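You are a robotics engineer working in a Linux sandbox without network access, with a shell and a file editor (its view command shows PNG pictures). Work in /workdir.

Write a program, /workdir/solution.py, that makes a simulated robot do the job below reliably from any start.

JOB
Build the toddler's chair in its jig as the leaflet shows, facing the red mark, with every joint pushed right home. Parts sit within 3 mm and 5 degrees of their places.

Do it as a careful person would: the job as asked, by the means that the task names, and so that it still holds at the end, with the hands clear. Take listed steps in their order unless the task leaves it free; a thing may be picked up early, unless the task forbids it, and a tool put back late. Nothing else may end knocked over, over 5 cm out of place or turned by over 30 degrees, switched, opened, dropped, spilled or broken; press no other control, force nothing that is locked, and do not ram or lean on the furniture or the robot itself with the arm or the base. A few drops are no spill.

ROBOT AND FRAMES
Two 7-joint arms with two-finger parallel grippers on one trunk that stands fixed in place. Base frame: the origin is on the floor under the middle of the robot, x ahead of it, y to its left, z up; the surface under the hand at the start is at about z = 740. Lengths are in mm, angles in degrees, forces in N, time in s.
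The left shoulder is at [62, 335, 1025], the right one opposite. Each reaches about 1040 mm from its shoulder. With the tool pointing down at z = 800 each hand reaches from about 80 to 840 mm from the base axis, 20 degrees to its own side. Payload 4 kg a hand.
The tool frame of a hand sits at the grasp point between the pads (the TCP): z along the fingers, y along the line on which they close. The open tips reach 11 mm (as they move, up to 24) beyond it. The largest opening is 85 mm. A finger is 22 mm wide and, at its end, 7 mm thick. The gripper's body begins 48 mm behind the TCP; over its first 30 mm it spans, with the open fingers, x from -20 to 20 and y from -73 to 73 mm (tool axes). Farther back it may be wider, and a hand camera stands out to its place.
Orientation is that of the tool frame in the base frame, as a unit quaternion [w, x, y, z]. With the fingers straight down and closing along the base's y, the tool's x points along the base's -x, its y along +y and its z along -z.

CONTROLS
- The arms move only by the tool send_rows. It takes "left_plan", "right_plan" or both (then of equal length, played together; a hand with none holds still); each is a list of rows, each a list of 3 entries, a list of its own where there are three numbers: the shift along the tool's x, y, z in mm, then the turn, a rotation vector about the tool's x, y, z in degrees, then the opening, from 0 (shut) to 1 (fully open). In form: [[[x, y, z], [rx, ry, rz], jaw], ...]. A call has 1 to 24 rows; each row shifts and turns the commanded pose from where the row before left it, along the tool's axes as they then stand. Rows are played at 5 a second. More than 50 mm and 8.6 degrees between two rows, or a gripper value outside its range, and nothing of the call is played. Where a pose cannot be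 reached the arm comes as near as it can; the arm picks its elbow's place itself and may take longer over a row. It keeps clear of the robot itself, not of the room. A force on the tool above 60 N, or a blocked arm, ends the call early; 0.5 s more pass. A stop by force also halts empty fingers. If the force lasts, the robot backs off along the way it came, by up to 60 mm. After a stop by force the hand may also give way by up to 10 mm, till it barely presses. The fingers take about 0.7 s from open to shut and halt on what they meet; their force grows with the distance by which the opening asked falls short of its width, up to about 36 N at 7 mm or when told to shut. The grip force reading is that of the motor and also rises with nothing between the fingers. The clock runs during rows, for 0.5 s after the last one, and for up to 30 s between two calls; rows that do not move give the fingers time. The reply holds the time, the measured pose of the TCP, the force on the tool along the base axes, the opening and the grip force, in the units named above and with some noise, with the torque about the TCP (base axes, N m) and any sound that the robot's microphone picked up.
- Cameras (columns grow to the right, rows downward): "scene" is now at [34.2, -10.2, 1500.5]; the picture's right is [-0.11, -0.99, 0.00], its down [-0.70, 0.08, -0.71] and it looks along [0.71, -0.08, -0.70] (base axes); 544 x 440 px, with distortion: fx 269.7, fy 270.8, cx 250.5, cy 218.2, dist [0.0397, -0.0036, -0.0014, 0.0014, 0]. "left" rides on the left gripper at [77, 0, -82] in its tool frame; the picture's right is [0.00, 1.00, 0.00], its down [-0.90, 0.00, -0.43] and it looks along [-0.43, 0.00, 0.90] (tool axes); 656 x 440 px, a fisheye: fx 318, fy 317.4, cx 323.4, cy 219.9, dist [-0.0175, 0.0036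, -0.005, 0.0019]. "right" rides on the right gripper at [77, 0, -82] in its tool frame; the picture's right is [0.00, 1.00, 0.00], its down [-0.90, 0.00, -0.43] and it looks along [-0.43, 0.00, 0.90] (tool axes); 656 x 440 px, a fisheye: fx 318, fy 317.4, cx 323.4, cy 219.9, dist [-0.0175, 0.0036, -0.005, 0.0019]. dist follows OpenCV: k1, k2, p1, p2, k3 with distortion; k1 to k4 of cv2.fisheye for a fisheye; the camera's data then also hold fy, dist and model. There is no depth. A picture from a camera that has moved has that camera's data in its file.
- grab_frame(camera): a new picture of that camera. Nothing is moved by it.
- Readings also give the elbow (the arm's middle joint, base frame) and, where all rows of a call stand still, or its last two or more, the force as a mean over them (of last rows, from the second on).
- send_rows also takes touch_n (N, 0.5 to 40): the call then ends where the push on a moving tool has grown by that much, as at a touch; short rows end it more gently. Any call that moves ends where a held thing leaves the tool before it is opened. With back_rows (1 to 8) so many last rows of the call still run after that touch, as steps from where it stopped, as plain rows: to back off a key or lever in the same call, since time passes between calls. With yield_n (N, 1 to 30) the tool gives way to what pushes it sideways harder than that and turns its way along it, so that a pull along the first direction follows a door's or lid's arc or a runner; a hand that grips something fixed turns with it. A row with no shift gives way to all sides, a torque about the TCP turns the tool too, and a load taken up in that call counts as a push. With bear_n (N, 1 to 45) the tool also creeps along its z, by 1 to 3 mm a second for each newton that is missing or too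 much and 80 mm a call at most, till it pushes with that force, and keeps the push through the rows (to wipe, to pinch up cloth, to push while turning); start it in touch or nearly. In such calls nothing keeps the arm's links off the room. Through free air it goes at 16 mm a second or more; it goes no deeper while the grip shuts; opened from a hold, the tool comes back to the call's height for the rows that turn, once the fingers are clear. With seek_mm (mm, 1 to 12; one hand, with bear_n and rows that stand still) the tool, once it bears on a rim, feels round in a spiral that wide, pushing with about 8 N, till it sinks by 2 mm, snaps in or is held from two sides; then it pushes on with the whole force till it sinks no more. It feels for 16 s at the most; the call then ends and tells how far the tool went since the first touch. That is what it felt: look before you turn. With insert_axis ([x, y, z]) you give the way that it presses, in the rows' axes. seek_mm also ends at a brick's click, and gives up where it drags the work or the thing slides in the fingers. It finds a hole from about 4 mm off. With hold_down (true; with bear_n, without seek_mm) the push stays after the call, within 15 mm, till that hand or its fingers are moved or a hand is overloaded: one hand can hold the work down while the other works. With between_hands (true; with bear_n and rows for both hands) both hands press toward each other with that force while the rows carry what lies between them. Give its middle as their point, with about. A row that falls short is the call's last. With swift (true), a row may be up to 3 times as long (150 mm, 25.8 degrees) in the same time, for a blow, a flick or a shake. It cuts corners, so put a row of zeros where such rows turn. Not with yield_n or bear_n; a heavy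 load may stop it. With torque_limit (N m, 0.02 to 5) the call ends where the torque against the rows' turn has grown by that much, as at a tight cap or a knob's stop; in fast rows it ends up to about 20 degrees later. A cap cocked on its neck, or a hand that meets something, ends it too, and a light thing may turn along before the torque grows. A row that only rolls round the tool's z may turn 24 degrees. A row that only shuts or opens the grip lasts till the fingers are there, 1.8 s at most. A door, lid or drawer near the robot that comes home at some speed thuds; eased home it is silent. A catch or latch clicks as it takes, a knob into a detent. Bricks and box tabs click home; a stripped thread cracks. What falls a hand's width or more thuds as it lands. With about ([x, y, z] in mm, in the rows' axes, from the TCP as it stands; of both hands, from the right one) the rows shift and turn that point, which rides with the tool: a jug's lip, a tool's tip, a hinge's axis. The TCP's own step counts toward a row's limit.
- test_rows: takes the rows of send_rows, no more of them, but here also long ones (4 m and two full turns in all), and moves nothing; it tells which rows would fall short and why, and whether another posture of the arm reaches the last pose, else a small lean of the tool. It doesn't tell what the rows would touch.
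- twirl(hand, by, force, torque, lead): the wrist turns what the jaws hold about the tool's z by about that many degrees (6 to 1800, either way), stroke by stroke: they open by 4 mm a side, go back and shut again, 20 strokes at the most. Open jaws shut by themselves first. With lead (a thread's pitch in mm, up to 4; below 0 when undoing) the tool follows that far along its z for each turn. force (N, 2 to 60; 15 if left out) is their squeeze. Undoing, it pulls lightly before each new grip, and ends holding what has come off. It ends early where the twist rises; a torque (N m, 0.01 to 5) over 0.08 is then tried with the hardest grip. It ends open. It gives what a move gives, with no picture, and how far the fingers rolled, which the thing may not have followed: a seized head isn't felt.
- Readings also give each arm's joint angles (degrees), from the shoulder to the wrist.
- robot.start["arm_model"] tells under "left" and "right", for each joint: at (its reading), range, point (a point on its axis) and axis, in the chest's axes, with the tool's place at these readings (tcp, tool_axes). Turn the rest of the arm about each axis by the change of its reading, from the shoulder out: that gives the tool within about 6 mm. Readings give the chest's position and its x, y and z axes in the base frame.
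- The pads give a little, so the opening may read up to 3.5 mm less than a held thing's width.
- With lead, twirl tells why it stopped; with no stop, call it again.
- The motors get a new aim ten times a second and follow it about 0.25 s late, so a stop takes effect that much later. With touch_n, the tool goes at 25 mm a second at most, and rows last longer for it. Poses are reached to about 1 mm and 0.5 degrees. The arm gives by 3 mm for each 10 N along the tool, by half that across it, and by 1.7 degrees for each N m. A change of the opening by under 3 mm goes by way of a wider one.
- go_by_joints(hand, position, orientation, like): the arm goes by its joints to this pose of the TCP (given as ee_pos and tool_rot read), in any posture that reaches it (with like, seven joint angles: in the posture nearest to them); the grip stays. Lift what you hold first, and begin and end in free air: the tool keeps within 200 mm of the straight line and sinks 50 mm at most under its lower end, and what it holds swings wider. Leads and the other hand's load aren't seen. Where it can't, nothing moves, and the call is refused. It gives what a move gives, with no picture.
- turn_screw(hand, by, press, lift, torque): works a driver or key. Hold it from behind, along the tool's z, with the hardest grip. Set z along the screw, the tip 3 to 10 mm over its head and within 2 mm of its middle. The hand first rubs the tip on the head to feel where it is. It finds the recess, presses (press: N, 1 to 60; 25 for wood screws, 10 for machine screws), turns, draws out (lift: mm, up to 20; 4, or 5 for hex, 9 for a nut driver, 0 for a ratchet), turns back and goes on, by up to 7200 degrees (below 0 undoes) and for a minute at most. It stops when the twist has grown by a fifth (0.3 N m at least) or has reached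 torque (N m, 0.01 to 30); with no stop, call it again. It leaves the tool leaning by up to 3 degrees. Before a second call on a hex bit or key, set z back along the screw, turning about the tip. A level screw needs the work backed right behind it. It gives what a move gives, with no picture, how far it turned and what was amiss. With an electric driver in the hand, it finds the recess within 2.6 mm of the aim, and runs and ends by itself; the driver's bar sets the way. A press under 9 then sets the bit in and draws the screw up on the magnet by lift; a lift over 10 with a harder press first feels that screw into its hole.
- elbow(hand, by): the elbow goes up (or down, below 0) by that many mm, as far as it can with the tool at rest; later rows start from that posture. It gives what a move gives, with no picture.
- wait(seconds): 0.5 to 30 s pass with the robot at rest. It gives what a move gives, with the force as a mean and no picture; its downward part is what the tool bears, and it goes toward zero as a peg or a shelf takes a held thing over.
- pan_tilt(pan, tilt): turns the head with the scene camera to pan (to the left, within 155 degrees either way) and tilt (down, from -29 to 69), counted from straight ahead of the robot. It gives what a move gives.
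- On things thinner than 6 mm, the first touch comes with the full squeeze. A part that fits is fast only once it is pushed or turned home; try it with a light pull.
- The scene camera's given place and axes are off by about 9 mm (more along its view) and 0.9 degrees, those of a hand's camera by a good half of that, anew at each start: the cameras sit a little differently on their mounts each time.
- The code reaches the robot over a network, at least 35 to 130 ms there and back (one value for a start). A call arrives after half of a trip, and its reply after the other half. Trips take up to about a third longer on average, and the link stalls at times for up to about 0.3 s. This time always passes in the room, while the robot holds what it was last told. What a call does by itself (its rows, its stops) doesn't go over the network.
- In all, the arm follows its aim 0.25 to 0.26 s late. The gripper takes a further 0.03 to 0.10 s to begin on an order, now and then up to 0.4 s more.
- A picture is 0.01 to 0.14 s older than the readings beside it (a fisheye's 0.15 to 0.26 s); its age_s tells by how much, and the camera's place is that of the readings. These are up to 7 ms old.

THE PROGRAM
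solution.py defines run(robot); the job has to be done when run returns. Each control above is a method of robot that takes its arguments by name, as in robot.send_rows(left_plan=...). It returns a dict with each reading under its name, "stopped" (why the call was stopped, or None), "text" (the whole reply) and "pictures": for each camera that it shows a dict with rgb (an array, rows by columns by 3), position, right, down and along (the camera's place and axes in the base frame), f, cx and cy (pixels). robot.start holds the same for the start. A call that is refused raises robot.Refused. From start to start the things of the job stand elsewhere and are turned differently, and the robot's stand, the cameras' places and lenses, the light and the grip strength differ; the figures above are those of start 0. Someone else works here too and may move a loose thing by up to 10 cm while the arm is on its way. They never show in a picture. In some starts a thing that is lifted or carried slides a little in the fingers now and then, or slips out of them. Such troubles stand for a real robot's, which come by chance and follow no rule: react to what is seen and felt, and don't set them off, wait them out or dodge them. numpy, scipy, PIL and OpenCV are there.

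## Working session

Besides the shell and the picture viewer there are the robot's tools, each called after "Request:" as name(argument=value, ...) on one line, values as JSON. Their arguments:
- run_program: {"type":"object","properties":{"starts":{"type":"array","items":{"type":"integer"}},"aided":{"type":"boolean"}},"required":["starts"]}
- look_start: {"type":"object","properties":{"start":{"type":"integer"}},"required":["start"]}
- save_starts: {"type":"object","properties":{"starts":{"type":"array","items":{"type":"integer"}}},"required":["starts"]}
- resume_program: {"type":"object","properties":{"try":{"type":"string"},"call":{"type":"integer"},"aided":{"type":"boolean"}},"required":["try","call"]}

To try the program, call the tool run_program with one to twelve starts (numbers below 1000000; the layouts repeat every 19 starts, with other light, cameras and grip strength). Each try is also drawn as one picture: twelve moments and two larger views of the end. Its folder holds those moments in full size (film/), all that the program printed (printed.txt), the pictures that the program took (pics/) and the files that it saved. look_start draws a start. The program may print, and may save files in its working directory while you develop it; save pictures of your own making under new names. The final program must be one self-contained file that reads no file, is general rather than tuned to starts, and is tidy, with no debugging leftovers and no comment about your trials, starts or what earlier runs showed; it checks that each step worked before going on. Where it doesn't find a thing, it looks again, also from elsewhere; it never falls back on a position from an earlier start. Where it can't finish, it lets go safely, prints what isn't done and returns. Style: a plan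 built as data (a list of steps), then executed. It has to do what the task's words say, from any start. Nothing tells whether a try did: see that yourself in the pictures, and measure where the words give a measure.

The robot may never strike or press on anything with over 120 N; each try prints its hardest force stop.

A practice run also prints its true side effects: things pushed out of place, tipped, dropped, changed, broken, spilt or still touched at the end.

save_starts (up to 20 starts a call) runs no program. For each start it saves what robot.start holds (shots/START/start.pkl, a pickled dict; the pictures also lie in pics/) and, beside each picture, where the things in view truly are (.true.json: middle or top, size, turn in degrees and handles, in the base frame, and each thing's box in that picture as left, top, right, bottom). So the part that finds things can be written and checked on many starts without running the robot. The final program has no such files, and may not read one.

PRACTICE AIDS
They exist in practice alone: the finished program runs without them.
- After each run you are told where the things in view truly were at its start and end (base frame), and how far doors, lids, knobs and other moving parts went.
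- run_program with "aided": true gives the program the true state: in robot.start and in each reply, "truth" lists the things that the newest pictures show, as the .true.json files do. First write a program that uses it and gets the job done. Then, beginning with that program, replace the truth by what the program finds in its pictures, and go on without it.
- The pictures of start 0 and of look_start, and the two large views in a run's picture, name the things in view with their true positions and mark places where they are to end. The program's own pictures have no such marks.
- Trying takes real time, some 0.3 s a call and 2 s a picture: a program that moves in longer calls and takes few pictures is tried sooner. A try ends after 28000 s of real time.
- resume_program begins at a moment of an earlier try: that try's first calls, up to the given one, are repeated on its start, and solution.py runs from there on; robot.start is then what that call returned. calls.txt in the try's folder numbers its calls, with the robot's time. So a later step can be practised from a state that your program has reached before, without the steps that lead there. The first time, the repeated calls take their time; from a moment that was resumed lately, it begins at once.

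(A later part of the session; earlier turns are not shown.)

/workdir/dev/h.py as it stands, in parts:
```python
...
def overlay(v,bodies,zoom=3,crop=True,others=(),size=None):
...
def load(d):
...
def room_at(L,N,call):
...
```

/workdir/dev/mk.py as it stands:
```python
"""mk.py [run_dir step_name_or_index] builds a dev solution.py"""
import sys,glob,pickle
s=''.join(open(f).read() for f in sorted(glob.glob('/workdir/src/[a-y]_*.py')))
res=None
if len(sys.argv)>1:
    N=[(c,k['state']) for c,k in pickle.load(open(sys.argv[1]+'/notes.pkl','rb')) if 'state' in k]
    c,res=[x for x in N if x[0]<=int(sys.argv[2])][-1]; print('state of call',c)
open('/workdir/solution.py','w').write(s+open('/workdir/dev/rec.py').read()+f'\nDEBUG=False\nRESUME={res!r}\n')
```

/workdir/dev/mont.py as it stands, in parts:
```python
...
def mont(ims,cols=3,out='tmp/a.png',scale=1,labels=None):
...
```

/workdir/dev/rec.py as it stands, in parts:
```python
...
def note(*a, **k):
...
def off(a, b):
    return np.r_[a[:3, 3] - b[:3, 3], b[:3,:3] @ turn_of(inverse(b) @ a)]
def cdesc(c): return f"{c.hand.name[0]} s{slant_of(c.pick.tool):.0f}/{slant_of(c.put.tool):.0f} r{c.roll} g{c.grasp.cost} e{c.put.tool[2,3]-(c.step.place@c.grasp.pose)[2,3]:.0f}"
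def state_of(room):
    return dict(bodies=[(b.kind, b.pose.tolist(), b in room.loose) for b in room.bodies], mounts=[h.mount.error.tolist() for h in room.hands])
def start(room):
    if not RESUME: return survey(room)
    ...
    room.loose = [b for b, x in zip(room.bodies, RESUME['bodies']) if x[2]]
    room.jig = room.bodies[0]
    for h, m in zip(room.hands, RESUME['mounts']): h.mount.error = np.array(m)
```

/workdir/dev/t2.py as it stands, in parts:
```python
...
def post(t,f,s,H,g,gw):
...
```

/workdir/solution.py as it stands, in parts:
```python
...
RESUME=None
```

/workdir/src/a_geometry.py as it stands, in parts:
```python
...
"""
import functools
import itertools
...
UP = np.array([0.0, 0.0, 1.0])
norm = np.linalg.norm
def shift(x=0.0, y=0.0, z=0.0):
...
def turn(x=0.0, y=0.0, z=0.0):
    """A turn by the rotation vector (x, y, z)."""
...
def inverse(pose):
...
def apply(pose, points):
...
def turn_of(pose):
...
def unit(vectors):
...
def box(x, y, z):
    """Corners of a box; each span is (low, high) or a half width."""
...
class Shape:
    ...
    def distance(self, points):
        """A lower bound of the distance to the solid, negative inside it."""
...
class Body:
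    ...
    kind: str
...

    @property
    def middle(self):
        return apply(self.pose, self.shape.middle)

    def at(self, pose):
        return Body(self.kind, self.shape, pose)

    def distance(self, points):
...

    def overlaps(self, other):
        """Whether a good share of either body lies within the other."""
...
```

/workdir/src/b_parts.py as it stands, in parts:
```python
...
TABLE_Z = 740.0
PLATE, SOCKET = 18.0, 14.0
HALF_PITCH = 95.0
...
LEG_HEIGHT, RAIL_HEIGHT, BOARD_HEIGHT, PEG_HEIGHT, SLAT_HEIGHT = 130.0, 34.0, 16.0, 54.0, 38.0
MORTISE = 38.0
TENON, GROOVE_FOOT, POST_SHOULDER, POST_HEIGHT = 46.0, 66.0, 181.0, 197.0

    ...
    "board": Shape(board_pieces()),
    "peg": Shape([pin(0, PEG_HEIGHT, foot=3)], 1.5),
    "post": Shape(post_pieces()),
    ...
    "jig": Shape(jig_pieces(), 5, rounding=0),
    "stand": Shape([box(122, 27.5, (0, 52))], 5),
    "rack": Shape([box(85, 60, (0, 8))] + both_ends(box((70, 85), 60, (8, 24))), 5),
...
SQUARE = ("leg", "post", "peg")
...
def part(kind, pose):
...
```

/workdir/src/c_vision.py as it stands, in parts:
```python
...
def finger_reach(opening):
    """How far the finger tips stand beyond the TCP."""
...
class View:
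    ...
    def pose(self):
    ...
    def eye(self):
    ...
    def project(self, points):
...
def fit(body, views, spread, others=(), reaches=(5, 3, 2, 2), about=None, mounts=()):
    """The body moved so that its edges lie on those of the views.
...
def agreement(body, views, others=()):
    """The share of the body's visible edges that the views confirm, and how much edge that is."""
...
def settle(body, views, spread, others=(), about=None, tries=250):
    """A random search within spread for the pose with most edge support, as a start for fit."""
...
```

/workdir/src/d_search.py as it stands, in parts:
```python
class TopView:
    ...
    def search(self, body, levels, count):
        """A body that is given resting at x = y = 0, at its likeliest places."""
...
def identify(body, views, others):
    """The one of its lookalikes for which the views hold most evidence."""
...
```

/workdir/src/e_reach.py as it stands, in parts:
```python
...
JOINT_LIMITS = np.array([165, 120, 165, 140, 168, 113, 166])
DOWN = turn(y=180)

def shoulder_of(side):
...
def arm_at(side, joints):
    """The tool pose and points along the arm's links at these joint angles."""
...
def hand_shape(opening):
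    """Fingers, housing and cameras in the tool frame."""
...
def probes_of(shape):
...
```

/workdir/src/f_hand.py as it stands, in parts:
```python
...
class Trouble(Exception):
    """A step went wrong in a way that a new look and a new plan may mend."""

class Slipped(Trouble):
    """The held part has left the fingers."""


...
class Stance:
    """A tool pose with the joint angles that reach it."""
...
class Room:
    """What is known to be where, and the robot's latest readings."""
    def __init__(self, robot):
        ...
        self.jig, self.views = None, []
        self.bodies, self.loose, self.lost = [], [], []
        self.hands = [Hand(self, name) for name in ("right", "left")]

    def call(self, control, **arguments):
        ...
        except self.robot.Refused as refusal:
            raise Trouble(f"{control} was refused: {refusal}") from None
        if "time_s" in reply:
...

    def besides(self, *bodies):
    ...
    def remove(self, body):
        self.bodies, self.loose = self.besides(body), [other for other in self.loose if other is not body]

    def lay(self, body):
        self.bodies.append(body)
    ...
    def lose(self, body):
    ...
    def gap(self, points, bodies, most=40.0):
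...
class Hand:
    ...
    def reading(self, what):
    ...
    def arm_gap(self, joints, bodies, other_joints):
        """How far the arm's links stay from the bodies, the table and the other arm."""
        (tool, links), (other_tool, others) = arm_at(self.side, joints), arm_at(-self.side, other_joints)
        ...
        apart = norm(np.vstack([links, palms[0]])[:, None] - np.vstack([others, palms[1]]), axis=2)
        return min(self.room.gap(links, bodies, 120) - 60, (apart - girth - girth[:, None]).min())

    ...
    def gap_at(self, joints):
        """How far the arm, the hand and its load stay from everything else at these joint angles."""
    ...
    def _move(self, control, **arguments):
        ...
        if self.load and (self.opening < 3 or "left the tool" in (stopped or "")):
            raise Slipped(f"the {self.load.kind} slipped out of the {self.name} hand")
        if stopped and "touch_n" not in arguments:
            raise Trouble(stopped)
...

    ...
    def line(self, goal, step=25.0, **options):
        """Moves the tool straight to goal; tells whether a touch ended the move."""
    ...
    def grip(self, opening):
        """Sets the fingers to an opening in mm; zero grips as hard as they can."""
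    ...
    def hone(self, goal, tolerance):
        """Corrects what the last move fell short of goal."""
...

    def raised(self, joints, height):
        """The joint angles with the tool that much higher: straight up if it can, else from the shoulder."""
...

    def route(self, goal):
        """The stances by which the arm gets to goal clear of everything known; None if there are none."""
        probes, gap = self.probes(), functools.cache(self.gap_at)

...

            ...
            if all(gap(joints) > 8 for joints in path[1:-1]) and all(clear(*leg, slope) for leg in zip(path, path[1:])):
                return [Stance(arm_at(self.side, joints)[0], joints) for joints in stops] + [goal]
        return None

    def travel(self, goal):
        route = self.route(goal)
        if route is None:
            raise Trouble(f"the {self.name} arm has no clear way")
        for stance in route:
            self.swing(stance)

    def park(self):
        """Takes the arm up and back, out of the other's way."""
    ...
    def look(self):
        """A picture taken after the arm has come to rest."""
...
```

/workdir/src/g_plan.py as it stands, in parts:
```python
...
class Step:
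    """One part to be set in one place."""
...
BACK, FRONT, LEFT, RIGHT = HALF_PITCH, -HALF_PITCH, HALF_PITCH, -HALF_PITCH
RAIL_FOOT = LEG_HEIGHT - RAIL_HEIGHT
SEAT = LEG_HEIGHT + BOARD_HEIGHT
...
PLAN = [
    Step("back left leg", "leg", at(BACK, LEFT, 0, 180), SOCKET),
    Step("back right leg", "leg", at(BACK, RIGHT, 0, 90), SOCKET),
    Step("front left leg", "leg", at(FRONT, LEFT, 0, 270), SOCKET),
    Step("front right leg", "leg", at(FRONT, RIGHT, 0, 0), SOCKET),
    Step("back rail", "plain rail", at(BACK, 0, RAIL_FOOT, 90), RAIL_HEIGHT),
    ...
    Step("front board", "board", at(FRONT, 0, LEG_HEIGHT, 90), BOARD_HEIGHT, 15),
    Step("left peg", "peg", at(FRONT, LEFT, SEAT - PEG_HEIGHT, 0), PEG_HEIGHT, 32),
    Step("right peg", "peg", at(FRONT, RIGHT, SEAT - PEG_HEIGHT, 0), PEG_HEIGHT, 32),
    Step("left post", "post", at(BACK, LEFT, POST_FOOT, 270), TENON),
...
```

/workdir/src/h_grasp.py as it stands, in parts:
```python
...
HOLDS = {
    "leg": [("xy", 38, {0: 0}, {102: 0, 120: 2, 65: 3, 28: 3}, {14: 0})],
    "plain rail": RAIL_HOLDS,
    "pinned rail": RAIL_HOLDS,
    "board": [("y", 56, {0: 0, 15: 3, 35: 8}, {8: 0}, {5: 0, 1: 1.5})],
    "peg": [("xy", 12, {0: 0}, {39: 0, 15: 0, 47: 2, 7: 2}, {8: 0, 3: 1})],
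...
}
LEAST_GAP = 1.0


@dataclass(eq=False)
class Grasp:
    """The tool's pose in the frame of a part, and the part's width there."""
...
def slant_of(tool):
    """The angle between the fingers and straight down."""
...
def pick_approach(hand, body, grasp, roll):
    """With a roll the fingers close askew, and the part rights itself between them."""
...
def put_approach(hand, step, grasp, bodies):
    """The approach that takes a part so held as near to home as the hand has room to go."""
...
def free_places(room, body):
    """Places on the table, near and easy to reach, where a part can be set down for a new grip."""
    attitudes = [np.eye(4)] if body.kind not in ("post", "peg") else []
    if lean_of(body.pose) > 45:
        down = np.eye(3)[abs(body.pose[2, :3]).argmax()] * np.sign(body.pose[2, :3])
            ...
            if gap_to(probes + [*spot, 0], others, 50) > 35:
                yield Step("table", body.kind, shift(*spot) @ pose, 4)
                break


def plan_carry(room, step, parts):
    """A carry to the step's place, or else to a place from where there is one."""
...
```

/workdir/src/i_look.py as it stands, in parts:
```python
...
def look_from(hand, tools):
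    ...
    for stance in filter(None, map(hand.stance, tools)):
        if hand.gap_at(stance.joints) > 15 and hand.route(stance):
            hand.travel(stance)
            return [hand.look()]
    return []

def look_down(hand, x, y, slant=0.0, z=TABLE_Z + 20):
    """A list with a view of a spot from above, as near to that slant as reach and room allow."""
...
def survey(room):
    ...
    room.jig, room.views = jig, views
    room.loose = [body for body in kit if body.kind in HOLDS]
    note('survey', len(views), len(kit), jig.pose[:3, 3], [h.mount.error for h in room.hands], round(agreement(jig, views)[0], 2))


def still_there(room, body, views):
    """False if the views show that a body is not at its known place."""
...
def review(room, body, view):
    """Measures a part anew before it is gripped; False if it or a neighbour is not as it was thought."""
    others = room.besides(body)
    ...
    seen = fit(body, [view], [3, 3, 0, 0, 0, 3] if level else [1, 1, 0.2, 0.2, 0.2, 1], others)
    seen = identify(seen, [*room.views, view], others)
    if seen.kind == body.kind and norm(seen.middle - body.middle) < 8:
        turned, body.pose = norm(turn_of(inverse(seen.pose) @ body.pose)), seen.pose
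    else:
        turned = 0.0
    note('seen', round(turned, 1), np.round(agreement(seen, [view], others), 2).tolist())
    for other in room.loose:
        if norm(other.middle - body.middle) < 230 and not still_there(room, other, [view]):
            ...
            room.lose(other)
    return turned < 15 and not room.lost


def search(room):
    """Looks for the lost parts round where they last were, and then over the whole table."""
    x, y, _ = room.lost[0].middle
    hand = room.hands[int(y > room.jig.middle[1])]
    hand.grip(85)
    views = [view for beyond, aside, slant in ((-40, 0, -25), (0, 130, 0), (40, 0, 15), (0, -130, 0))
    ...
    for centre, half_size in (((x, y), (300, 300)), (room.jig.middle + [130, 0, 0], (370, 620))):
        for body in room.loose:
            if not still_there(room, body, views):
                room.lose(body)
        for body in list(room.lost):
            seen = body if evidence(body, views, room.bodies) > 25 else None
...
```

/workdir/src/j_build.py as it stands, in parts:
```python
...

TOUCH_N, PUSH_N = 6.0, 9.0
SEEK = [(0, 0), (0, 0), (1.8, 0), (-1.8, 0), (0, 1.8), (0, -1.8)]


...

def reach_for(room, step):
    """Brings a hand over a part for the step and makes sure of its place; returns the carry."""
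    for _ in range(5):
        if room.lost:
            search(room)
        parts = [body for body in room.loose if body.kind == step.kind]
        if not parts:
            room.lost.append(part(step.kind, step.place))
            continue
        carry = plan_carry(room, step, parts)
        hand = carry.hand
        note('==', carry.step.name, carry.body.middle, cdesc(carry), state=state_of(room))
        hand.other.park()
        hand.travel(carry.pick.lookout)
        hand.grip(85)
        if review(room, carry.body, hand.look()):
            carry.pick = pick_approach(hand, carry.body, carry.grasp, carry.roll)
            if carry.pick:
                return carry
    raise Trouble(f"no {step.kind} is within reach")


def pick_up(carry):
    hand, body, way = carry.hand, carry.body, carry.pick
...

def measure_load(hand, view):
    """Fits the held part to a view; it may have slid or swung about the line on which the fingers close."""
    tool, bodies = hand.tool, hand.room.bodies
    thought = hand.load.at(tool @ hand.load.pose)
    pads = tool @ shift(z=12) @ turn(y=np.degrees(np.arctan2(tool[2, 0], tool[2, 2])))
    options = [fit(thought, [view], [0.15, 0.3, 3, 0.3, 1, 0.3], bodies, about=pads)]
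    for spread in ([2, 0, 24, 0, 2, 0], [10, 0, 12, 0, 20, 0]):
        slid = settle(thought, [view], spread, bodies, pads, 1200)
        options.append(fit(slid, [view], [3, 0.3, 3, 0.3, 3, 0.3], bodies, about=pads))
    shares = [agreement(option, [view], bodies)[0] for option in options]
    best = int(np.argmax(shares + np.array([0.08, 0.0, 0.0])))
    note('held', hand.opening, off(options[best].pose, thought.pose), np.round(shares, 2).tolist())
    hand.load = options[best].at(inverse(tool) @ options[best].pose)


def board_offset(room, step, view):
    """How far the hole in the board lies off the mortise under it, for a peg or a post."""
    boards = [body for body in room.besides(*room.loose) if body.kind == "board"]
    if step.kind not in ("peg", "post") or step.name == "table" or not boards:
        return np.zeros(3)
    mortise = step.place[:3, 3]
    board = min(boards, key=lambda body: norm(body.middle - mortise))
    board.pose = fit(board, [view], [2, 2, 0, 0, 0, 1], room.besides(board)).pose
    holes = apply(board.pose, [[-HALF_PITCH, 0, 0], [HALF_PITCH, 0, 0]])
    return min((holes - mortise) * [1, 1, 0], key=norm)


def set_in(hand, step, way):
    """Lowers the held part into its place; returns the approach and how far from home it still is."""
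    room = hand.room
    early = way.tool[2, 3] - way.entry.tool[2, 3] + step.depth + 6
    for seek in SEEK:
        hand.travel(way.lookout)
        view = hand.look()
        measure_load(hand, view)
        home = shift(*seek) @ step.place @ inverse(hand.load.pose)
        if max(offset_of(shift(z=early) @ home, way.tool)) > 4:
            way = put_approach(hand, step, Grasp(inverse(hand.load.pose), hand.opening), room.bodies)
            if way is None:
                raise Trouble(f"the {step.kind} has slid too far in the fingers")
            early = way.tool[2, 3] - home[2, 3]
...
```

```bash
cd /workdir; export OMP_NUM_THREADS=1; cat > dev/ed.py <<'E'
def sub(f,*pairs):
    p='/workdir/src/'+[x for x in __import__('os').listdir('/workdir/src') if x.startswith(f+'_')][0] if len(f)==1 else f
    s=open(p).read()
    for a,b in zip(pairs[::2],pairs[1::2]):
        assert s.count(a)==1,(f,s.count(a),a)
        s=s.replace(a,b)
    open(p,'w').write(s)
E
python - <<'E'
exec(open('dev/ed.py').read())
sub('b',"MORTISE = 38.0\n","STAND_HEIGHT = 52.0\n","box(122, 27.5, (0, 52))","box(122, 27.5, (0, STAND_HEIGHT))")
sub('e',"DOWN = turn(y=180)","TRUNK_RADIUS = 175.0\nDOWN = turn(y=180)")
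sub('f','''"""How far the arm's links stay from the bodies, the table and the other arm."""''','''"""How far the arm's links stay from the bodies, the table, the trunk and the other arm."""''',
"        return min(self.room.gap(links, bodies, 120) - 60, (apart - girth - girth[:, None]).min())",
"""        return min(self.room.gap(links, bodies, 120) - 60, norm(links[:, :2], axis=1).min() - TRUNK_RADIUS,
                   (apart - girth - girth[:, None]).min())""",
'''class Slipped(Trouble):''','''class Refused(Trouble):
    """The robot did not take a call."""


class Slipped(Trouble):''',
'raise Trouble(f"{control} was refused','raise Refused(f"{control} was refused',
"self.bodies, self.loose, self.lost = [], [], []","self.bodies, self.loose, self.lost, self.holders = [], [], [], []\n        self.built = {}",
"""        self.bodies, self.loose = self.besides(body), [other for other in self.loose if other is not body]
""","""        self.bodies, self.loose = self.besides(body), [other for other in self.loose if other is not body]
        self.built = {name: other for name, other in self.built.items() if other is not body}
""",
'''    def route(self, goal):
        """The stances by which the arm gets to goal clear of everything known; None if there are none."""
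''','''    def routes(self, goal):
        """Lists of stances by which the arm gets to goal clear of everything known, the best first."""
''',
"""                return [Stance(arm_at(self.side, joints)[0], joints) for joints in stops] + [goal]
        return None

    def travel(self, goal):
        route = self.route(goal)
        if route is None:
            raise Trouble(f"the {self.name} arm has no clear way")
        for stance in route:
            self.swing(stance)
""","""                yield [Stance(arm_at(self.side, joints)[0], joints) for joints in stops] + [goal]

    def travel(self, goal):
        for refusals in range(4):
            route = next(itertools.islice(self.routes(goal), 3 * refusals, None), None)
            if route is None:
                break
            with contextlib.suppress(Refused):
                for stance in route:
                    self.swing(stance)
                return
        raise Refused(f"the {self.name} arm has no clear way")
""",
"""            raise Slipped(f"the {self.load.kind} slipped out of the {self.name} hand")
""","""            fallen, self.load = self.held, None
            raise Slipped(fallen)
""",
'''    """The held part has left the fingers."""
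''','''    """The held part has left the fingers; body is where it last was."""

    def __init__(self, body):
        super().__init__(f"the {body.kind} slipped out of the fingers")
        self.body = body
''',
"""    @property
    def other(self):""","""    @property
    def held(self):
        return self.load.at(self.tool @ self.load.pose)

    @property
    def other(self):""")
sub('a',"import functools","import contextlib\nimport functools")
sub('g','''at(FRONT, LEFT, SEAT - PEG_HEIGHT, 0), PEG_HEIGHT, 32''','''at(FRONT, LEFT, RAIL_FOOT, 0), SEAT - RAIL_FOOT, 30''',
'''at(FRONT, RIGHT, SEAT - PEG_HEIGHT, 0), PEG_HEIGHT, 32''','''at(FRONT, RIGHT, RAIL_FOOT, 0), SEAT - RAIL_FOOT, 30''')
sub('i',"""        if hand.gap_at(stance.joints) > 15 and hand.route(stance):
            hand.travel(stance)
            return [hand.look()]
""","""        if hand.gap_at(stance.joints) > 15:
            with contextlib.suppress(Refused):
                hand.travel(stance)
                return [hand.look()]
""",
"""    room.loose = [body for body in kit if body.kind in HOLDS]
""","""    room.loose = [body for body in kit if body.kind in HOLDS]
    room.holders = [body.at(body.pose) for body in kit if body.kind in ("post", "peg")]
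""",
"""        for body in room.loose:
            if not still_there(room, body, views):
                room.lose(body)
""","""        for body in [*room.loose, *room.built.values()]:
            if not still_there(room, body, views):
                note('NOT THERE', body.kind, body.middle, agreement(body, views, room.besides(body)))
                room.lose(body)
""")
sub('h','''    """Places on the table, near and easy to reach, where a part can be set down for a new grip."""
    attitudes = [np.eye(4)] if body.kind not in ("post", "peg") else []
''','''    """Places in the stand or on the table where a part can be set down for a new grip."""
    for holder, yaw in itertools.product(room.holders, (0, 90, 180, 270)):
        taken = any(holder.overlaps(other) for other in room.loose if other is not body)
        if holder.kind == body.kind and not taken:
            depth = TABLE_Z + STAND_HEIGHT - holder.pose[2, 3]
            yield Step(ASIDE, body.kind, holder.pose @ turn(z=yaw), depth, depth - 18)
    attitudes = [np.eye(4)] if body.kind not in ("post", "peg") else []
''','Step("table",','Step(ASIDE,',"LEAST_GAP = 1.0\n",'LEAST_GAP = 1.0\nASIDE = "aside"\n')
s=open('src/j_build.py').read()
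s=s[:s.index('def measure_load')]+'''def measure_load(hand, view):
    """Fits the held part to a view; it may have slid or swung about the line on which the fingers close."""
    tool, bodies, thought = hand.tool, hand.room.bodies, hand.held
    pads = tool @ shift(z=12) @ turn(y=np.degrees(np.arctan2(tool[2, 0], tool[2, 2])))
    options = [fit(thought, [view], [0.15, 0.3, 3, 0.3, 1, 0.3], bodies, about=pads)]
    for across, down, swing in ((0, 24, 3), (3, 16, 30), (25, 6, 6)):
        slid = settle(thought, [view], [across, 0, down, 0, swing, 0], bodies, pads, 1200)
        options.append(fit(slid, [view], [min(across + 0.15, 3), 0.3, 3, 0.3, 3, 0.3], bodies, about=pads))
    shares = [agreement(option, [view], bodies)[0] for option in options]
    best = int(np.argmax(shares - np.array([0, 0.04, 0.1, 0.12])))
    note('held', hand.opening, off(options[best].pose, thought.pose), np.round(shares, 2).tolist(), truth_off(options[best]))
    hand.load = options[best].at(inverse(tool) @ options[best].pose)


def board_offset(room, step, view):
    """How far the hole in the board lies off the mortise under it, for a peg or a post."""
    boards = [body for body in room.built.values() if body.kind == "board"]
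    if step.kind not in ("peg", "post") or step.name == ASIDE or not boards:
        return np.zeros(3)
    mortise = step.place[:3, 3]
    board = min(boards, key=lambda body: norm(body.middle - mortise))
    board.pose = fit(board, [view], [2, 2, 0, 0, 0, 1], room.besides(board)).pose
    holes = apply(board.pose, [[-HALF_PITCH, 0, 0], [HALF_PITCH, 0, 0]])
    return min((holes - mortise) * [1, 1, 0], key=norm)


def set_in(hand, step, way):
    """Lowers the held part into its place; returns the approach and how far from home it still is.

    A part that stands on the rim is lifted and tried again. One that binds in its joint is left
    there to be pushed, since drawing it out would lift its neighbours.
    """
    room = hand.room
    early = way.tool[2, 3] - way.entry.tool[2, 3] + step.depth + 6
    for seek in SEEK:
        hand.travel(way.lookout)
        view = hand.look()
        measure_load(hand, view)
        home = shift(*seek) @ step.place @ inverse(hand.load.pose)
        if max(offset_of(shift(z=early) @ home, way.tool)) > 4:
            way = put_approach(hand, step, Grasp(inverse(hand.load.pose), hand.opening), room.bodies)
            if way is None:
                raise Trouble(f"the {step.kind} has slid too far in the fingers")
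            early = way.tool[2, 3] - home[2, 3]
        view.blockers.append(hand.held)
        aside = board_offset(room, step, view)
        entry = shift(*aside + (step.depth + 6) * UP) @ home
        hand.travel(hand.stance(entry) or way.entry)
        try:
            hand.hone(entry, 0.7)
            touched = False
            if norm(aside) > 1.5:
                note('aside', aside)
                touched = hand.line(shift(z=-BOARD_HEIGHT) @ hand.aim, 4, touch_n=TOUCH_N)
                touched = touched or hand.line(shift(*-aside) @ hand.aim, 2, touch_n=TOUCH_N)
            sink = hand.tool[2, 3] - home[2, 3] - (early if early > 1 else -10)
            touched = touched or hand.line(shift(z=-sink) @ hand.aim, 4, touch_n=PUSH_N)
        except Slipped:
            note('SLIPPED at the place')
            return way, step.depth
        short = hand.tool[2, 3] - home[2, 3]
        note('in', touched, off(hand.tool, home), round(early, 1), hand.reading('ft_force'))
        if short < max(early + 4, step.depth - 7 - BOARD_HEIGHT * (norm(aside) > 0)):
            return way, short if touched else max(short, 3.0)
        hand.line(shift(z=entry[2, 3] - hand.tool[2, 3]) @ hand.tool, 5)
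    raise Trouble(f"the {step.kind} does not go into its place")


def let_go(hand, step, way):
    """Opens the fingers and draws them off the part, which is then taken to lie at the step's place."""
    body, hand.load = part(step.kind, step.place), None
    hand.room.lay(body)
    hand.grip(way.opening)
    if hand.room.readings.get('heard'): note('HEARD', hand.room.readings['heard'])
    leave = way.exit[:3, 3] - way.tool[:3, 3]
    leave[2] = max(way.exit[2, 3] - hand.aim[2, 3], min(leave[2], 30))
    hand.line(shift(*leave) @ hand.aim, 10)
    return body


def push_home(hand, body, seen):
    """Presses on a part's top with the shut fingers; returns how far from home it stays, or None."""
    room = hand.room
    high_end = seen.pose[2, 0] * seen.pose[:3, 0] * [1, 1, 0]
    spot = body.middle + (18 * unit(high_end) if norm(high_end) > 0.03 and body.kind not in SQUARE else 0)
    column = spot + np.outer(np.arange(0, 120, 0.25), UP)
    top = column[body.distance(column) < 0][-1]
    start = max(seen.middle[2] - body.middle[2], 0.0) + 14
    inward = unit((shoulder_of(hand.side) - top) * [1, 1, 0])
    probes, options = probes_of(hand_shape(0)), []
    for slant, heading, yaw in itertools.product(range(0, 60, 10), (0, -25, 25), range(0, 360, 30)):
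        tool = turn(*slant * apply(turn(z=heading), np.cross(UP, inward))) @ turn(z=yaw) @ DOWN
        tips = apply(tool, box(11, 7, (finger_reach(0),) * 2))
        lowest = tips[tips[:, 2] < tips[:, 2].min() + 2]
        tool = shift(*top - [*lowest.mean(0)[:2], tips[:, 2].min()]) @ tool
        stance = hand.stance(shift(z=start) @ tool)
        gaps = (room.gap(apply(tool, probes) + z * UP, room.bodies, 8) for z in np.arange(6, start + 6, 12))
        if stance and hand.stance(shift(z=-14) @ tool) and all(gap > 4 for gap in gaps):
            options.append((slant + abs(stance.joints - hand.joints).max() / 4, stance, tool))
    if not options:
        note('NO PUSH')
        return None
    _, stance, tool = min(options, key=lambda option: option[0])
    hand.grip(0)
    hand.travel(stance)
    touched = hand.line(shift(z=-14) @ tool, 4, touch_n=PUSH_N)
    short = hand.tool[2, 3] - tool[2, 3]
    note('pushed', touched, round(slant_of(tool)), off(hand.tool, tool)[:3])
    hand.line(stance.tool, 10)
    return short


def inspect(hand, body, lookout, rise):
    """Where a part that was set in really is, or None; it may stand up to rise short of home."""
    others = hand.room.besides(body)
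    hand.travel(lookout)
    hand.grip(85)
    views = [hand.look()]
    for slant in (-30, 10, None):
        raised = settle(body.at(shift(z=rise / 2) @ body.pose), views, [3, 3, 4 + rise / 2, 4, 4, 2], others)
        options = [fit(start, views, [2, 2, 2, 0.5, 0.5, 1], others) for start in (body, raised)]
        shares = [agreement(option, views, others)[0] for option in options]
        seen = options[int(shares[1] > shares[0] + 0.08)]
        note('placed', off(seen.pose, body.pose), np.round(shares, 2).tolist(), truth_off(body))
        if slant is None or max(shares) > 0.45 and sits_at(seen, body):
            return seen if max(shares) > 0.4 else None
        views += look_down(hand, *body.middle[:2], slant, body.middle[2] - 100)


def sits_at(seen, body):
    return norm(seen.middle - body.middle) < 2.8 and offset_of(seen.pose, body.pose)[1] < 4


def make_sure(hand, step, body, way, short):
    """Pushes home a part that was let go short of it; returns where it then is, or None if it is gone."""
    if step.kind == "peg" and step.name != ASIDE:
        # A seated peg looks much like its empty hole, so it is felt for.
        short = push_home(hand, body, body.at(shift(z=short) @ body.pose))
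        if short is not None and short < 2.5:
            return body if short > -2.2 else None
    seen = inspect(hand, body, way.lookout, max(short or 0.0, 0.0))
    for _ in range(3 * (step.name != ASIDE)):
        if seen is None or sits_at(seen, body) and (short or 0.0) < 2:
            break
        short = push_home(hand, body, seen)
        if not sits_at(seen, body):
            seen = inspect(hand, body, way.lookout, seen.middle[2] - body.middle[2])
    return seen


def carry_out(room, step):
    """Fetches a part for the step, sets it in, pushes it home and checks it."""
    carry = reach_for(room, step)
    hand = carry.hand
    pick_up(carry)
    way, short = set_in(hand, carry.step, carry.put)
    body = let_go(hand, carry.step, way)
    seen = make_sure(hand, carry.step, body, way, short)
    if seen is None:
        room.lose(body)
        raise Trouble(f"the {step.kind} is not where it was put")
    if not sits_at(seen, body):
        body.pose = seen.pose
        raise Trouble(f"the {step.kind} does not sit right")
    if carry.step.name == step.name:
        room.loose.remove(body)
        room.built[step.name] = body


def empty_hands(room):
    """Sets aside whatever a hand still holds."""
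    for hand in room.hands:
        if hand.load:
            grasp = Grasp(inverse(hand.load.pose), hand.opening)
            for stop in free_places(room, hand.held):
                way = put_approach(hand, stop, grasp, room.bodies)
                if way:
                    let_go(hand, stop, set_in(hand, stop, way)[0])
                    break
            else:
                raise Trouble(f"there is no place to set down the {hand.load.kind}")


def build(room, steps):
    """Works on the first step that is not done, till all are or one has failed too often."""
    attempts = collections.Counter()
    while step := next((step for step in steps if step.name not in room.built), None):
        attempts[step] += 1
        if attempts[step] > MOST_ATTEMPTS:
            return
        try:
            empty_hands(room)
            if room.lost:
                search(room)
            else:
                carry_out(room, step)
        except Trouble as trouble:
            note(f"TROUBLE {step.name}: {trouble}", room.readings.get('heard') or '')
            if isinstance(trouble, Slipped):
                room.lose(trouble.body)


def run(robot):
    room = Room(robot)
    start(room)
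    steps = [replace(step, place=room.jig.pose @ shift(z=PLATE) @ step.place) for step in PLAN]
    build(room, steps)
    print('NOT DONE', [step.name for step in steps if step.name not in room.built])
    for hand in room.hands:
        hand.park()


'''
a=s.index('def reach_for'); b=s.index('def pick_up')
s=s[:a]+'''def reach_for(room, step):
    """Brings a hand over a part for the step and makes sure of its place; returns the carry."""
    parts = [body for body in room.loose if body.kind == step.kind]
    if not parts:
        room.lost.append(part(step.kind, step.place))
        raise Trouble(f"no {step.kind} is at hand")
    carry = plan_carry(room, step, parts)
    hand = carry.hand
    note('==', carry.step.name, carry.body.middle, cdesc(carry), state=state_of(room))
    hand.other.park()
    hand.travel(carry.pick.lookout)
    hand.grip(85)
    as_thought = review(room, carry.body, hand.look())
    carry.pick = as_thought and pick_approach(hand, carry.body, carry.grasp, carry.roll)
    if not carry.pick:
        raise Trouble("the parts do not lie as they were last seen")
    return carry


'''+s[b:]
s=s.replace("TOUCH_N, PUSH_N = 6.0, 9.0\n","TOUCH_N, PUSH_N = 6.0, 9.0\nMOST_ATTEMPTS = 12\n")
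open('src/j_build.py','w').write(s)
sub('a',"import contextlib","import collections\nimport contextlib")
sub('i',"    x, y, _ = room.lost[0].middle\n","    x, y, _ = room.lost[0].middle\n    note('== search', room.lost[0].kind, room.lost[0].middle, state=state_of(room))\n")
sub('dev/rec.py',"for h in room.hands])\n","for h in room.hands], built={n: room.bodies.index(b) for n, b in room.built.items()}, lost=[(b.kind, b.pose.tolist()) for b in room.lost], holders=[(b.kind, b.pose.tolist()) for b in room.holders])\n",
"    room.jig = room.bodies[0]\n","""    room.jig = room.bodies[0]
    room.built = {n: room.bodies[i] for n, i in RESUME['built'].items()} if 'built' in RESUME else dict(zip([s.name for s in PLAN], [b for b in room.besides(*room.loose) if b.kind in HOLDS]))
    room.lost, room.holders = ([part(k, np.array(p)) for k, p in RESUME.get(key, [])] for key in ('lost', 'holders'))
""",
"def cdesc","""def truth_off(body):
    T = [r['truth'] for n, kw, r in REC.log if r.get('truth')]
    T = [t for t in (T[-1] if T else []) if body.kind.split()[0] in t['name']]
    if not T: return ''
    t = min(T, key=lambda t: norm(t['centre'] - body.middle))
    return f"true {t['centre'] - body.middle} tilt {t['tilt']}"
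def cdesc""")
E
python dev/mk.py runs/013_start16 360
```

```text
state of call 360
```

Request:
resume_program(try="013_start16", call=360, aided=true)

```text
start 16: the program ran to its end; ended at 738 s after 64 calls; force stops 0; side effects: tc post2 is still touched; picture: runs/014_start16/film.png
truly, at the start (base frame, mm): slotted leg middle [465.0, -417.0, 805.0], turned 126.0 degrees; slotted leg middle [386.0, -283.0, 805.0], turned 119.0 degrees; slotted leg middle [380.0, -395.0, 805.0], turned -110.0 degrees; slotted leg middle [413.0, -525.0, 805.0], turned 44.0 degrees; plain rail middle [730.0, -514.0, 757.0], turned 2.0 degrees; plain rail middle [491.0, -279.0, 757.0], turned -123.0 degrees; pinned rail middle [797.0, -87.0, 765.0], turned -56.0 degrees; pinned rail middle [584.0, -247.0, 765.0], turned -95.0 degrees; seat board middle [392.0, 309.0, 748.0], turned -92.0 degrees; seat board middle [473.0, 314.0, 748.0], turned -92.0 degrees; seat board middle [593.0, 315.0, 748.0], turned -90.0 degrees; seat board middle [675.0, 317.0, 748.0], turned -87.0 degrees; square peg middle [567.0, -427.0, 793.0], turned -89.0 degrees; square peg middle [622.0, -425.0, 793.0], turned -89.0 degrees; grooved post middle [697.0, -423.0, 844.0], turned -89.0 degrees; grooved post middle [762.0, -422.0, 844.0], turned 91.0 degrees
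truly, at the end (base frame, mm): slotted leg middle [625.0, 100.0, 823.0], turned -180.0 degrees; slotted leg middle [625.0, -90.0, 823.0], turned 90.0 degrees; slotted leg middle [435.0, 100.0, 823.0], turned -90.0 degrees; slotted leg middle [435.0, -90.0, 823.0], turned 0.0 degrees; plain rail middle [435.0, 5.0, 871.0], turned 90.0 degrees; plain rail middle [625.0, 5.0, 871.0], turned -90.0 degrees; pinned rail middle [530.0, -90.0, 879.0], turned 0.0 degrees; pinned rail middle [530.0, 100.0, 879.0], turned 0.0 degrees; seat board middle [625.0, 5.0, 896.0], turned -90.0 degrees; seat board middle [498.0, 4.0, 896.0], turned -90.0 degrees; seat board middle [562.0, 5.0, 896.0], turned -90.0 degrees; seat board middle [435.0, 5.0, 896.0], turned -90.0 degrees; square peg middle [435.0, 100.0, 881.0], turned 0.0 degrees; square peg middle [435.0, -90.0, 881.0], turned 0.0 degrees; grooved post middle [696.0, -424.0, 844.0], turned -89.0 degrees; grooved post middle [760.0, -421.0, 902.0], turned 93.0 degrees
[47] TROUBLE left post: the parts do not lie as they were last seen 
[50] TROUBLE left post: the parts do not lie as they were last seen 
[60] TROUBLE left post: the right arm has no clear way 
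[60] TROUBLE left post: there is no place to set down the post 
[60] TROUBLE left post: there is no place to set down the post 
[60] TROUBLE left post: there is no place to set down the post 
[60] TROUBLE left post: there is no place to set down the post 
[60] TROUBLE left post: there is no place to set down the post 
[60] TROUBLE left post: there is no place to set down the post 
[60] TROUBLE left post: there is no place to set down the post 
[60] TROUBLE left post: there is no place to set down the post 
[60] TROUBLE left post: there is no place to set down the post 
NOT DONE ['left post', 'right post', 'lowest slat', 'middle slat', 'highest slat', 'top rail']
Traceback (most recent call last):
  File "solution.py", line 1738, in run
    hand.park()
    ~~~~~~~~~^^
  File "solution.py", line 1065, in park
    self.travel(Stance(arm_at(self.side, joints)[0], joints))
    ~~~~~~~~~~~^^^^^^^^^^^^^^^^^^^^^^^^^^^^^^^^^^^^^^^^^^^^^^
  File "solution.py", line 1059, in travel
    raise Refused(f"the {self.name} arm has no clear way")
<run_path>.Refused: the right arm has no clear way

real 87 in calls 77 cpu 9
```

```bash
cd /workdir; export OMP_NUM_THREADS=1; grep -v "no place" runs/014_start16/notes.txt | head -24 | cut -c1-200; ls runs/014_start16/pics | head -5;  ls runs/014_start16/pics | wc -l; cat > tmp/q.py <<'E'
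exec(open('dev/h.py').read())
L=pickle.load(open('runs/014_start16/log.pkl','rb'))
print([(i,list(r['pictures'])) for i,(n,kw,r) in enumerate(L) if r.get('pictures')])
E
python tmp/q.py
```

```text
[0] == left peg [ 566.8 -426.8  793. ] r s0/0 r0 g2 e13
[4] seen 1.1 [0.61, 50.02]
[13] held 12.2 [-1.9  0.2 -3.1 -0.1 -1.2 -0. ] [0.6, 0.6, 0.71, 0.72] true [ 2.7 -0.7  3.5] tilt 0
[15] in False [-1.2 -0.9 11.4  0.1  0.1  0.2] 10.2 [-0.4  1.4  0.1]
[20] pushed True 0 [0.4 0.3 0.7]
[21] == right peg [ 621.8 -425.5  793. ] r s0/0 r0 g0 e20
[26] seen 1.2 [0.65, 61.58]
[35] held 12.0 [-0.3 -0.  -0.7 -0.  -0.2  0. ] [0.73, 0.73, 0.54, 0.77] true [ 0.  -1.  -0.2] tilt 0
[37] in False [-0.5  1.1 19.5 -0.1 -0.3 -0.2] 20.4 [-0.5 -0.5 -0.1]
[42] pushed True 0 [0.4 0.2 0.5]
[43] == left post [ 761.5 -421.8  844.5] r s30/30 r0 g0 e0
[47] seen 1.0 [0.63, 157.25]
[47] TROUBLE left post: the parts do not lie as they were last seen 
[47] == left post [ 760.9 -421.7  844.5] r s37/37 r0 g0 e0
[50] seen 0.3 [0.62, 161.23]
[50] TROUBLE left post: the parts do not lie as they were last seen 
[50] == left post [ 761.2 -422.   844.5] r s38/37 r0 g0 e0
[53] seen 0.8 [0.71, 354.58]
[60] TROUBLE left post: the right arm has no clear way 
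Traceback (most recent call last):
  File "solution.py", line 1764, in run
    try: _run(REC)
         ~~~~^^^^^
  File "solution.py", line 1738, in run
405_right.json
405_right.png
415_right.json
415_right.png
429_right.json
14
[(4, ['right']), (13, ['right']), (26, ['right']), (35, ['right']), (47, ['right']), (50, ['right']), (53, ['right'])]
```

```bash
cd /workdir; export OMP_NUM_THREADS=1; cat > tmp/q.py <<'E'
exec(open('dev/h.py').read())
L,V,N=load('runs/014_start16')
room,steps=room_at(L,N,50)
st=steps[14]; c=plan_carry(room,st,[b for b in room.loose if b.kind=='post']); print(cdesc(c))
room.readings=L[60][2]; hand=c.hand
hand.load=c.body.at(inverse(c.grasp.pose)); room.remove(c.body)
print(hand.joints,c.put.lookout.joints,hand.gap_at(hand.joints),hand.gap_at(c.put.lookout.joints))
for h in (0,20,40,90,150,200,300):
    q=hand.raised(hand.joints,h); print(h,q,arm_at(-1,q)[0][:3,3],hand.gap_at(q))
for i in range(54,61): n,kw,r=L[i]; print(i,n,r['right_ee_pos'],r['right_ft_force'],r['right_opening'],r['stopped'])
print(c.put.lookout.tool)
mont([overlay(V[53],[c.body]+room.loose,1.5,crop=False),cv2.imread(sorted(glob.glob('runs/014_start16/film/*'))[-1])[...,::-1]],2)
E
python tmp/q.py; ls runs/014_start16/film
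```

```text
r s38/37 r0 g0 e0
[ 9.  67.   1.9 17.9 35.7 97.8 88.1] [  22.14   44.79   -0.     39.95  -34.81   81.04 -110.97] 11.51125717163086 36.0
0 [ 8.74 67.    0.   17.9  37.45 97.99 87.84] [ 759.6  -411.02  971.02] 11.51125717163086
20 [ 9.  65.   1.9 18.9 35.7 98.8 88.1] [ 751.95 -411.8   989.55] 27.75945281982422
40 [ 9.  63.   1.9 19.9 35.7 99.8 88.1] [ 743.74 -412.6  1007.82] 19.588703155517578
90 [  9.   58.    1.9  22.4  35.7 102.3  88.1] [ 720.89 -414.69 1052.19] 3.1879730224609375
150 [  9.   52.    1.9  25.4  35.7 105.3  88.1] [ 689.25 -417.32 1102.71] -5.303489685058594
200 [  9.   47.    1.9  27.9  35.7 107.8  88.1] [ 659.59 -419.59 1142.27] 34.989593505859375
300 [  9.   37.    1.9  32.9  35.7 112.8  88.1] [ 592.15 -424.27 1213.49] 40.0
54 send_rows [739.9, -379.4, 992.2] [-0.5, 0.7, -1.2] 42.1 None
55 go_by_joints [759.6, -410.3, 979.4] [-0.7, 0.3, -0.2] 42.1 None
56 send_rows [760.6, -409.4, 912.7] [0.2, -0.6, -0.8] 42.1 None
57 send_rows [760.5, -410.4, 914.8] [0.7, 0.1, -0.4] 42.1 None
58 send_rows [759.5, -410.3, 913.8] [0.3, 0.4, 0.8] 42.1 None
59 send_rows [759.6, -410.1, 914.0] [0.1, -0.6, 3.1] 27.8 None
60 send_rows [759.5, -409.5, 970.5] [0.1, -0.2, -1.6] 27.8 None
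[[   0.     -1.     -0.    624.5 ]
 [  -0.79   -0.      0.61   88.14]
 [  -0.61    0.     -0.79 1106.68]
 [   0.      0.      0.      1.  ]]
00_0s.png
01_33s.png
02_87s.png
03_119s.png
04_159s.png
05_201s.png
06_253s.png
07_318s.png
08_395s.png
09_493s.png
10_607s.png
11_738s.png
```

View /workdir/tmp/a.png

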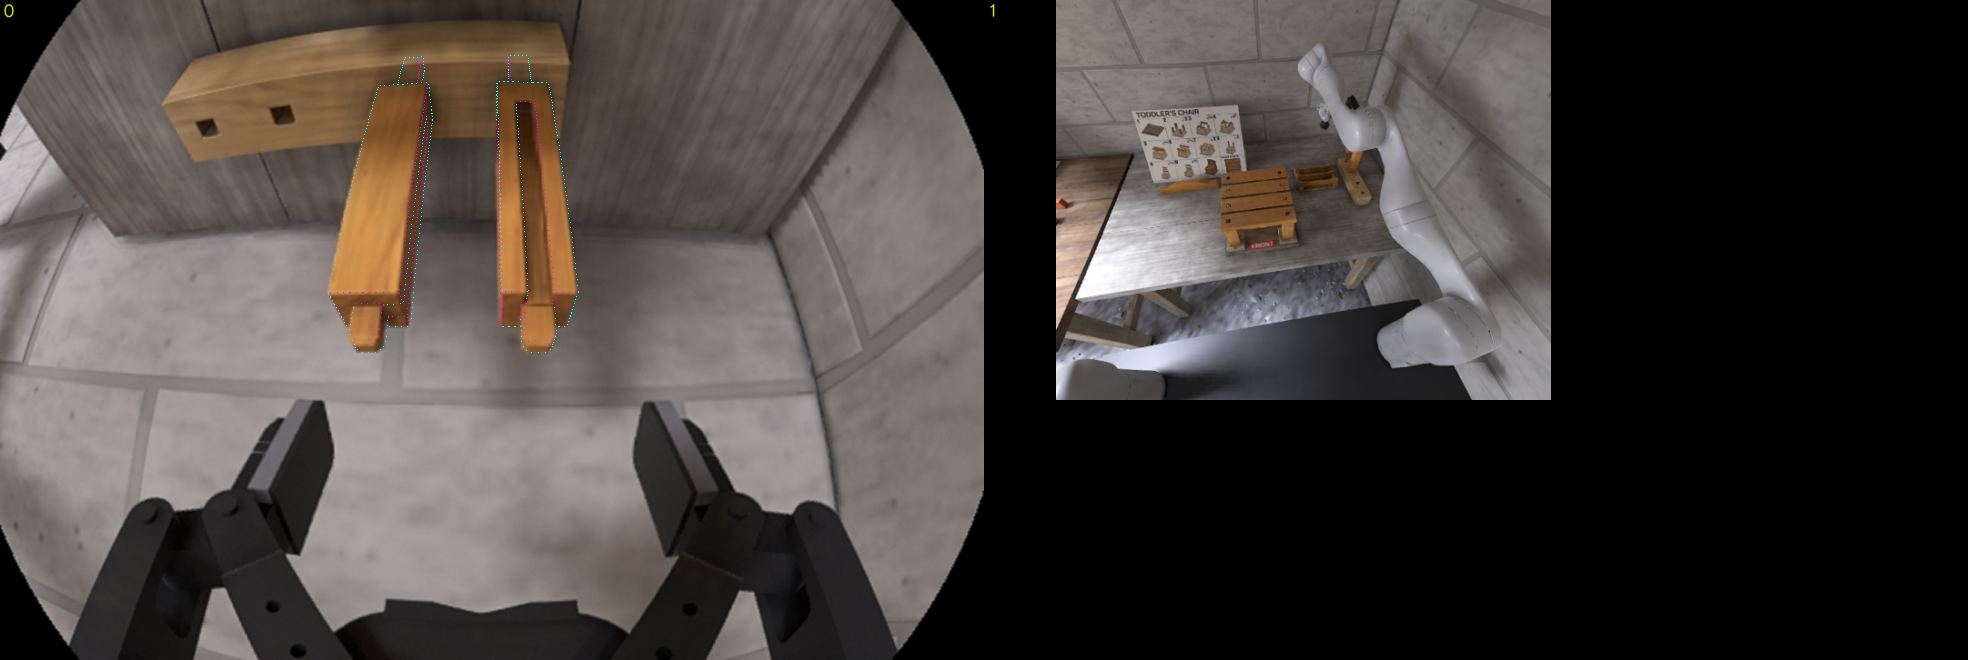

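```bash
cd /workdir; export OMP_NUM_THREADS=1; python - <<'E'
exec(open('dev/ed.py').read())
s=open('src/f_hand.py').read()
a=s.index('    def routes'); b=s.index('    def travel')
s=s[:a]+s[b:]
s+='''class Router:
    """Finds ways for an arm, as lists of joint angles, that keep clear of everything known."""

    def __init__(self, hand):
        self.hand, self.probes, self.gap = hand, hand.probes(), functools.cache(hand.gap_at)

    def tool(self, joints):
        return arm_at(self.hand.side, joints)[0]

    def clear(self, start, end, slope):
        """Whether the gap grows by slope per mm of way from both ends, till it is ample."""
        ends = [apply(self.tool(joints), self.probes) for joints in (start, end)]
        length = max(norm(ends[1] - ends[0], axis=1).max(), 2 * abs(np.subtract(end, start)).max())
        shares = np.linspace(0, 1, int(length / 12) + 3)[1:-1]
        first, last = (min(0.7 * self.gap(joints), self.gap(joints)) - 1 for joints in (start, end))
        needs = np.minimum(first + slope * length * shares, last + slope * length * (1 - shares))
        return all(self.gap(tuple(start + share * np.subtract(end, start))) > min(need, 25)
                   for share, need in zip(shares, needs))

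    def raised(self, joints, height):
        """The joint angles with the tool that much higher: straight up if it can, else from the shoulder."""
        stance = self.hand.stance(shift(z=height) @ self.tool(joints))
        if stance and abs(stance.joints - joints).max() < 60:
            return stance.joints
        return np.clip(joints + height / 10 * np.array([0, -1, 0, 0.5, 0, 0.5, 0]), -JOINT_LIMITS, JOINT_LIMITS)

    def arcs(self, first, last):
        """The straight way, and ever higher ones."""
        marks = first, (first + last) / 2, last
        floors = [self.tool(joints)[2, 3] for joints in marks]
        options = [[]] + [[self.raised(joints, by)] for by in (40, 90) for joints in (first, last)]
        for level in max(floors[::2]) + np.array([5, 50, 110, 180, 260]):
            a, b, c = (self.raised(joints, max(0, level - floor)) for joints, floor in zip(marks, floors))
            options += [[a], [c], [b], [a, c], [a, b, c]]
        for slope, stops in itertools.product((0.15, 0.03), options):
            path = [tuple(joints) for joints in (first, *stops, last)]
            if all(self.gap(joints) > 8 for joints in path[1:-1]):
                if all(self.clear(start, end, slope) for start, end in zip(path, path[1:])):
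                    yield stops

    def detours(self, first, last):
        """Ways found by random steps from both ends."""
        chance, ends = np.random.default_rng(2), (first, last)
        trees = [[[tuple(end)]] for end in ends]
        for i in range(600):
            own, other = trees[i % 2], trees[1 - i % 2]
            path = own[chance.integers(len(own))][:3]
            step = chance.normal([0, -4, 0, 0, 0, 0, 0], [8, 6, 3, 8, 8, 10, 12]) * chance.uniform(0.2, 1.6)
            joints = tuple(path[-1] + step + chance.uniform(0, 0.6) ** 2 * (ends[1 - i % 2] - path[-1]))
            bent = (np.abs(joints) < JOINT_LIMITS).all() and min(joints[3], joints[5]) > 14
            if bent and self.gap(joints) > 8 and self.clear(path[-1], joints, 0.03):
                own.append(path + [joints])
                for rest in other[:1] + other[:0:-1][:4]:
                    if self.clear(joints, rest[-1], 0.03):
                        stops = (path + [joints] + rest[::-1])[1:-1]
                        yield np.array(stops[::-1] if i % 2 else stops)

    def routes(self, goal):
        """Lists of stances that lead to goal, the best first."""
        ends = self.hand.joints, goal.joints
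        for stops in itertools.chain(self.arcs(*ends), self.detours(*ends)):
            yield [Stance(self.tool(joints), joints) for joints in stops] + [goal]


'''
s=s.replace("self.routes(goal)","Router(self).routes(goal)")
a=s.index('    def raised'); b=s.index('    def travel')
s=s[:a]+s[b:]
open('src/f_hand.py','w').write(s)
sub('b',"foot=3)], 1.5)","foot=3)], 1.5, rounding=2.5)")
sub('j',"""    as_thought = review(room, carry.body, hand.look())
    carry.pick = as_thought and pick_approach(hand, carry.body, carry.grasp, carry.roll)
    if not carry.pick:
        raise Trouble("the parts do not lie as they were last seen")
    return carry
""","""    thought = carry.body.pose
    if not review(room, carry.body, hand.look()) or max(offset_of(carry.body.pose, thought)) > 3:
        raise Trouble("the parts do not lie as they were last seen")
    carry.pick.tool = carry.body.pose @ inverse(thought) @ carry.pick.tool
    return carry
""",
"""    best = int(np.argmax(shares - np.array([0, 0.04, 0.1, 0.12])))
""","""    merits = shares - np.array([0, 0.04, 0.1, 0.12])
    # A single view cannot tell small shifts along its rays, so those count for little.
    plain = options[int(np.argmax(merits[:2]))]
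    for i, option in enumerate(options[2:], 2):
        pixels = [view.project(apply(body.pose, body.shape.corners)) for body in (plain, option)]
        if np.median(norm(pixels[1] - pixels[0], axis=1)) < 4:
            merits[i] -= 0.2
    best = int(np.argmax(merits))
""")
sub('i','''    seen = identify(seen, [*room.views, view], others)
    if seen.kind == body.kind and norm(seen.middle - body.middle) < 8:
        turned, body.pose = norm(turn_of(inverse(seen.pose) @ body.pose)), seen.pose
    else:
        turned = 0.0
    note('seen', round(turned, 1), np.round(agreement(seen, [view], others), 2).tolist())
''','''    seen = identify(seen, [*room.views, view], others)
    note('seen', off(seen.pose, body.pose), np.round(agreement(seen, [view], others), 2).tolist())
    if seen.kind == body.kind and norm(seen.middle - body.middle) < 8:
        body.pose = seen.pose
''',"    return turned < 15 and not room.lost\n","    return not room.lost\n",
"False if it or a neighbour is not as it was thought.","False if it or a neighbour has gone.")
E
cat > tmp/q.py <<'E'
exec(open('dev/h.py').read())
L,V,N=load('runs/014_start16')
room,steps=room_at(L,N,50)
st=steps[14]; c=plan_carry(room,st,[b for b in room.loose if b.kind=='post']); print(cdesc(c))
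room.readings=L[60][2]; hand=c.hand
hand.load=c.body.at(inverse(c.grasp.pose)); room.remove(c.body)
t=time.time()
for r in itertools.islice(Router(hand).routes(c.put.lookout),3): print(time.time()-t,[s.tool[:3,3].round() for s in r])
E
python tmp/q.py; python dev/mk.py runs/014_start16 43
```

```text
r s38/37 r0 g0 e0
0.10240006446838379 [array([ 665., -171., 1089.]), array([ 624.,   88., 1107.])]
0.14228320121765137 [array([ 638., -179., 1123.]), array([ 624.,   88., 1107.])]
0.18461251258850098 [array([ 557.,   63., 1187.]), array([ 624.,   88., 1107.])]
state of call 43
```

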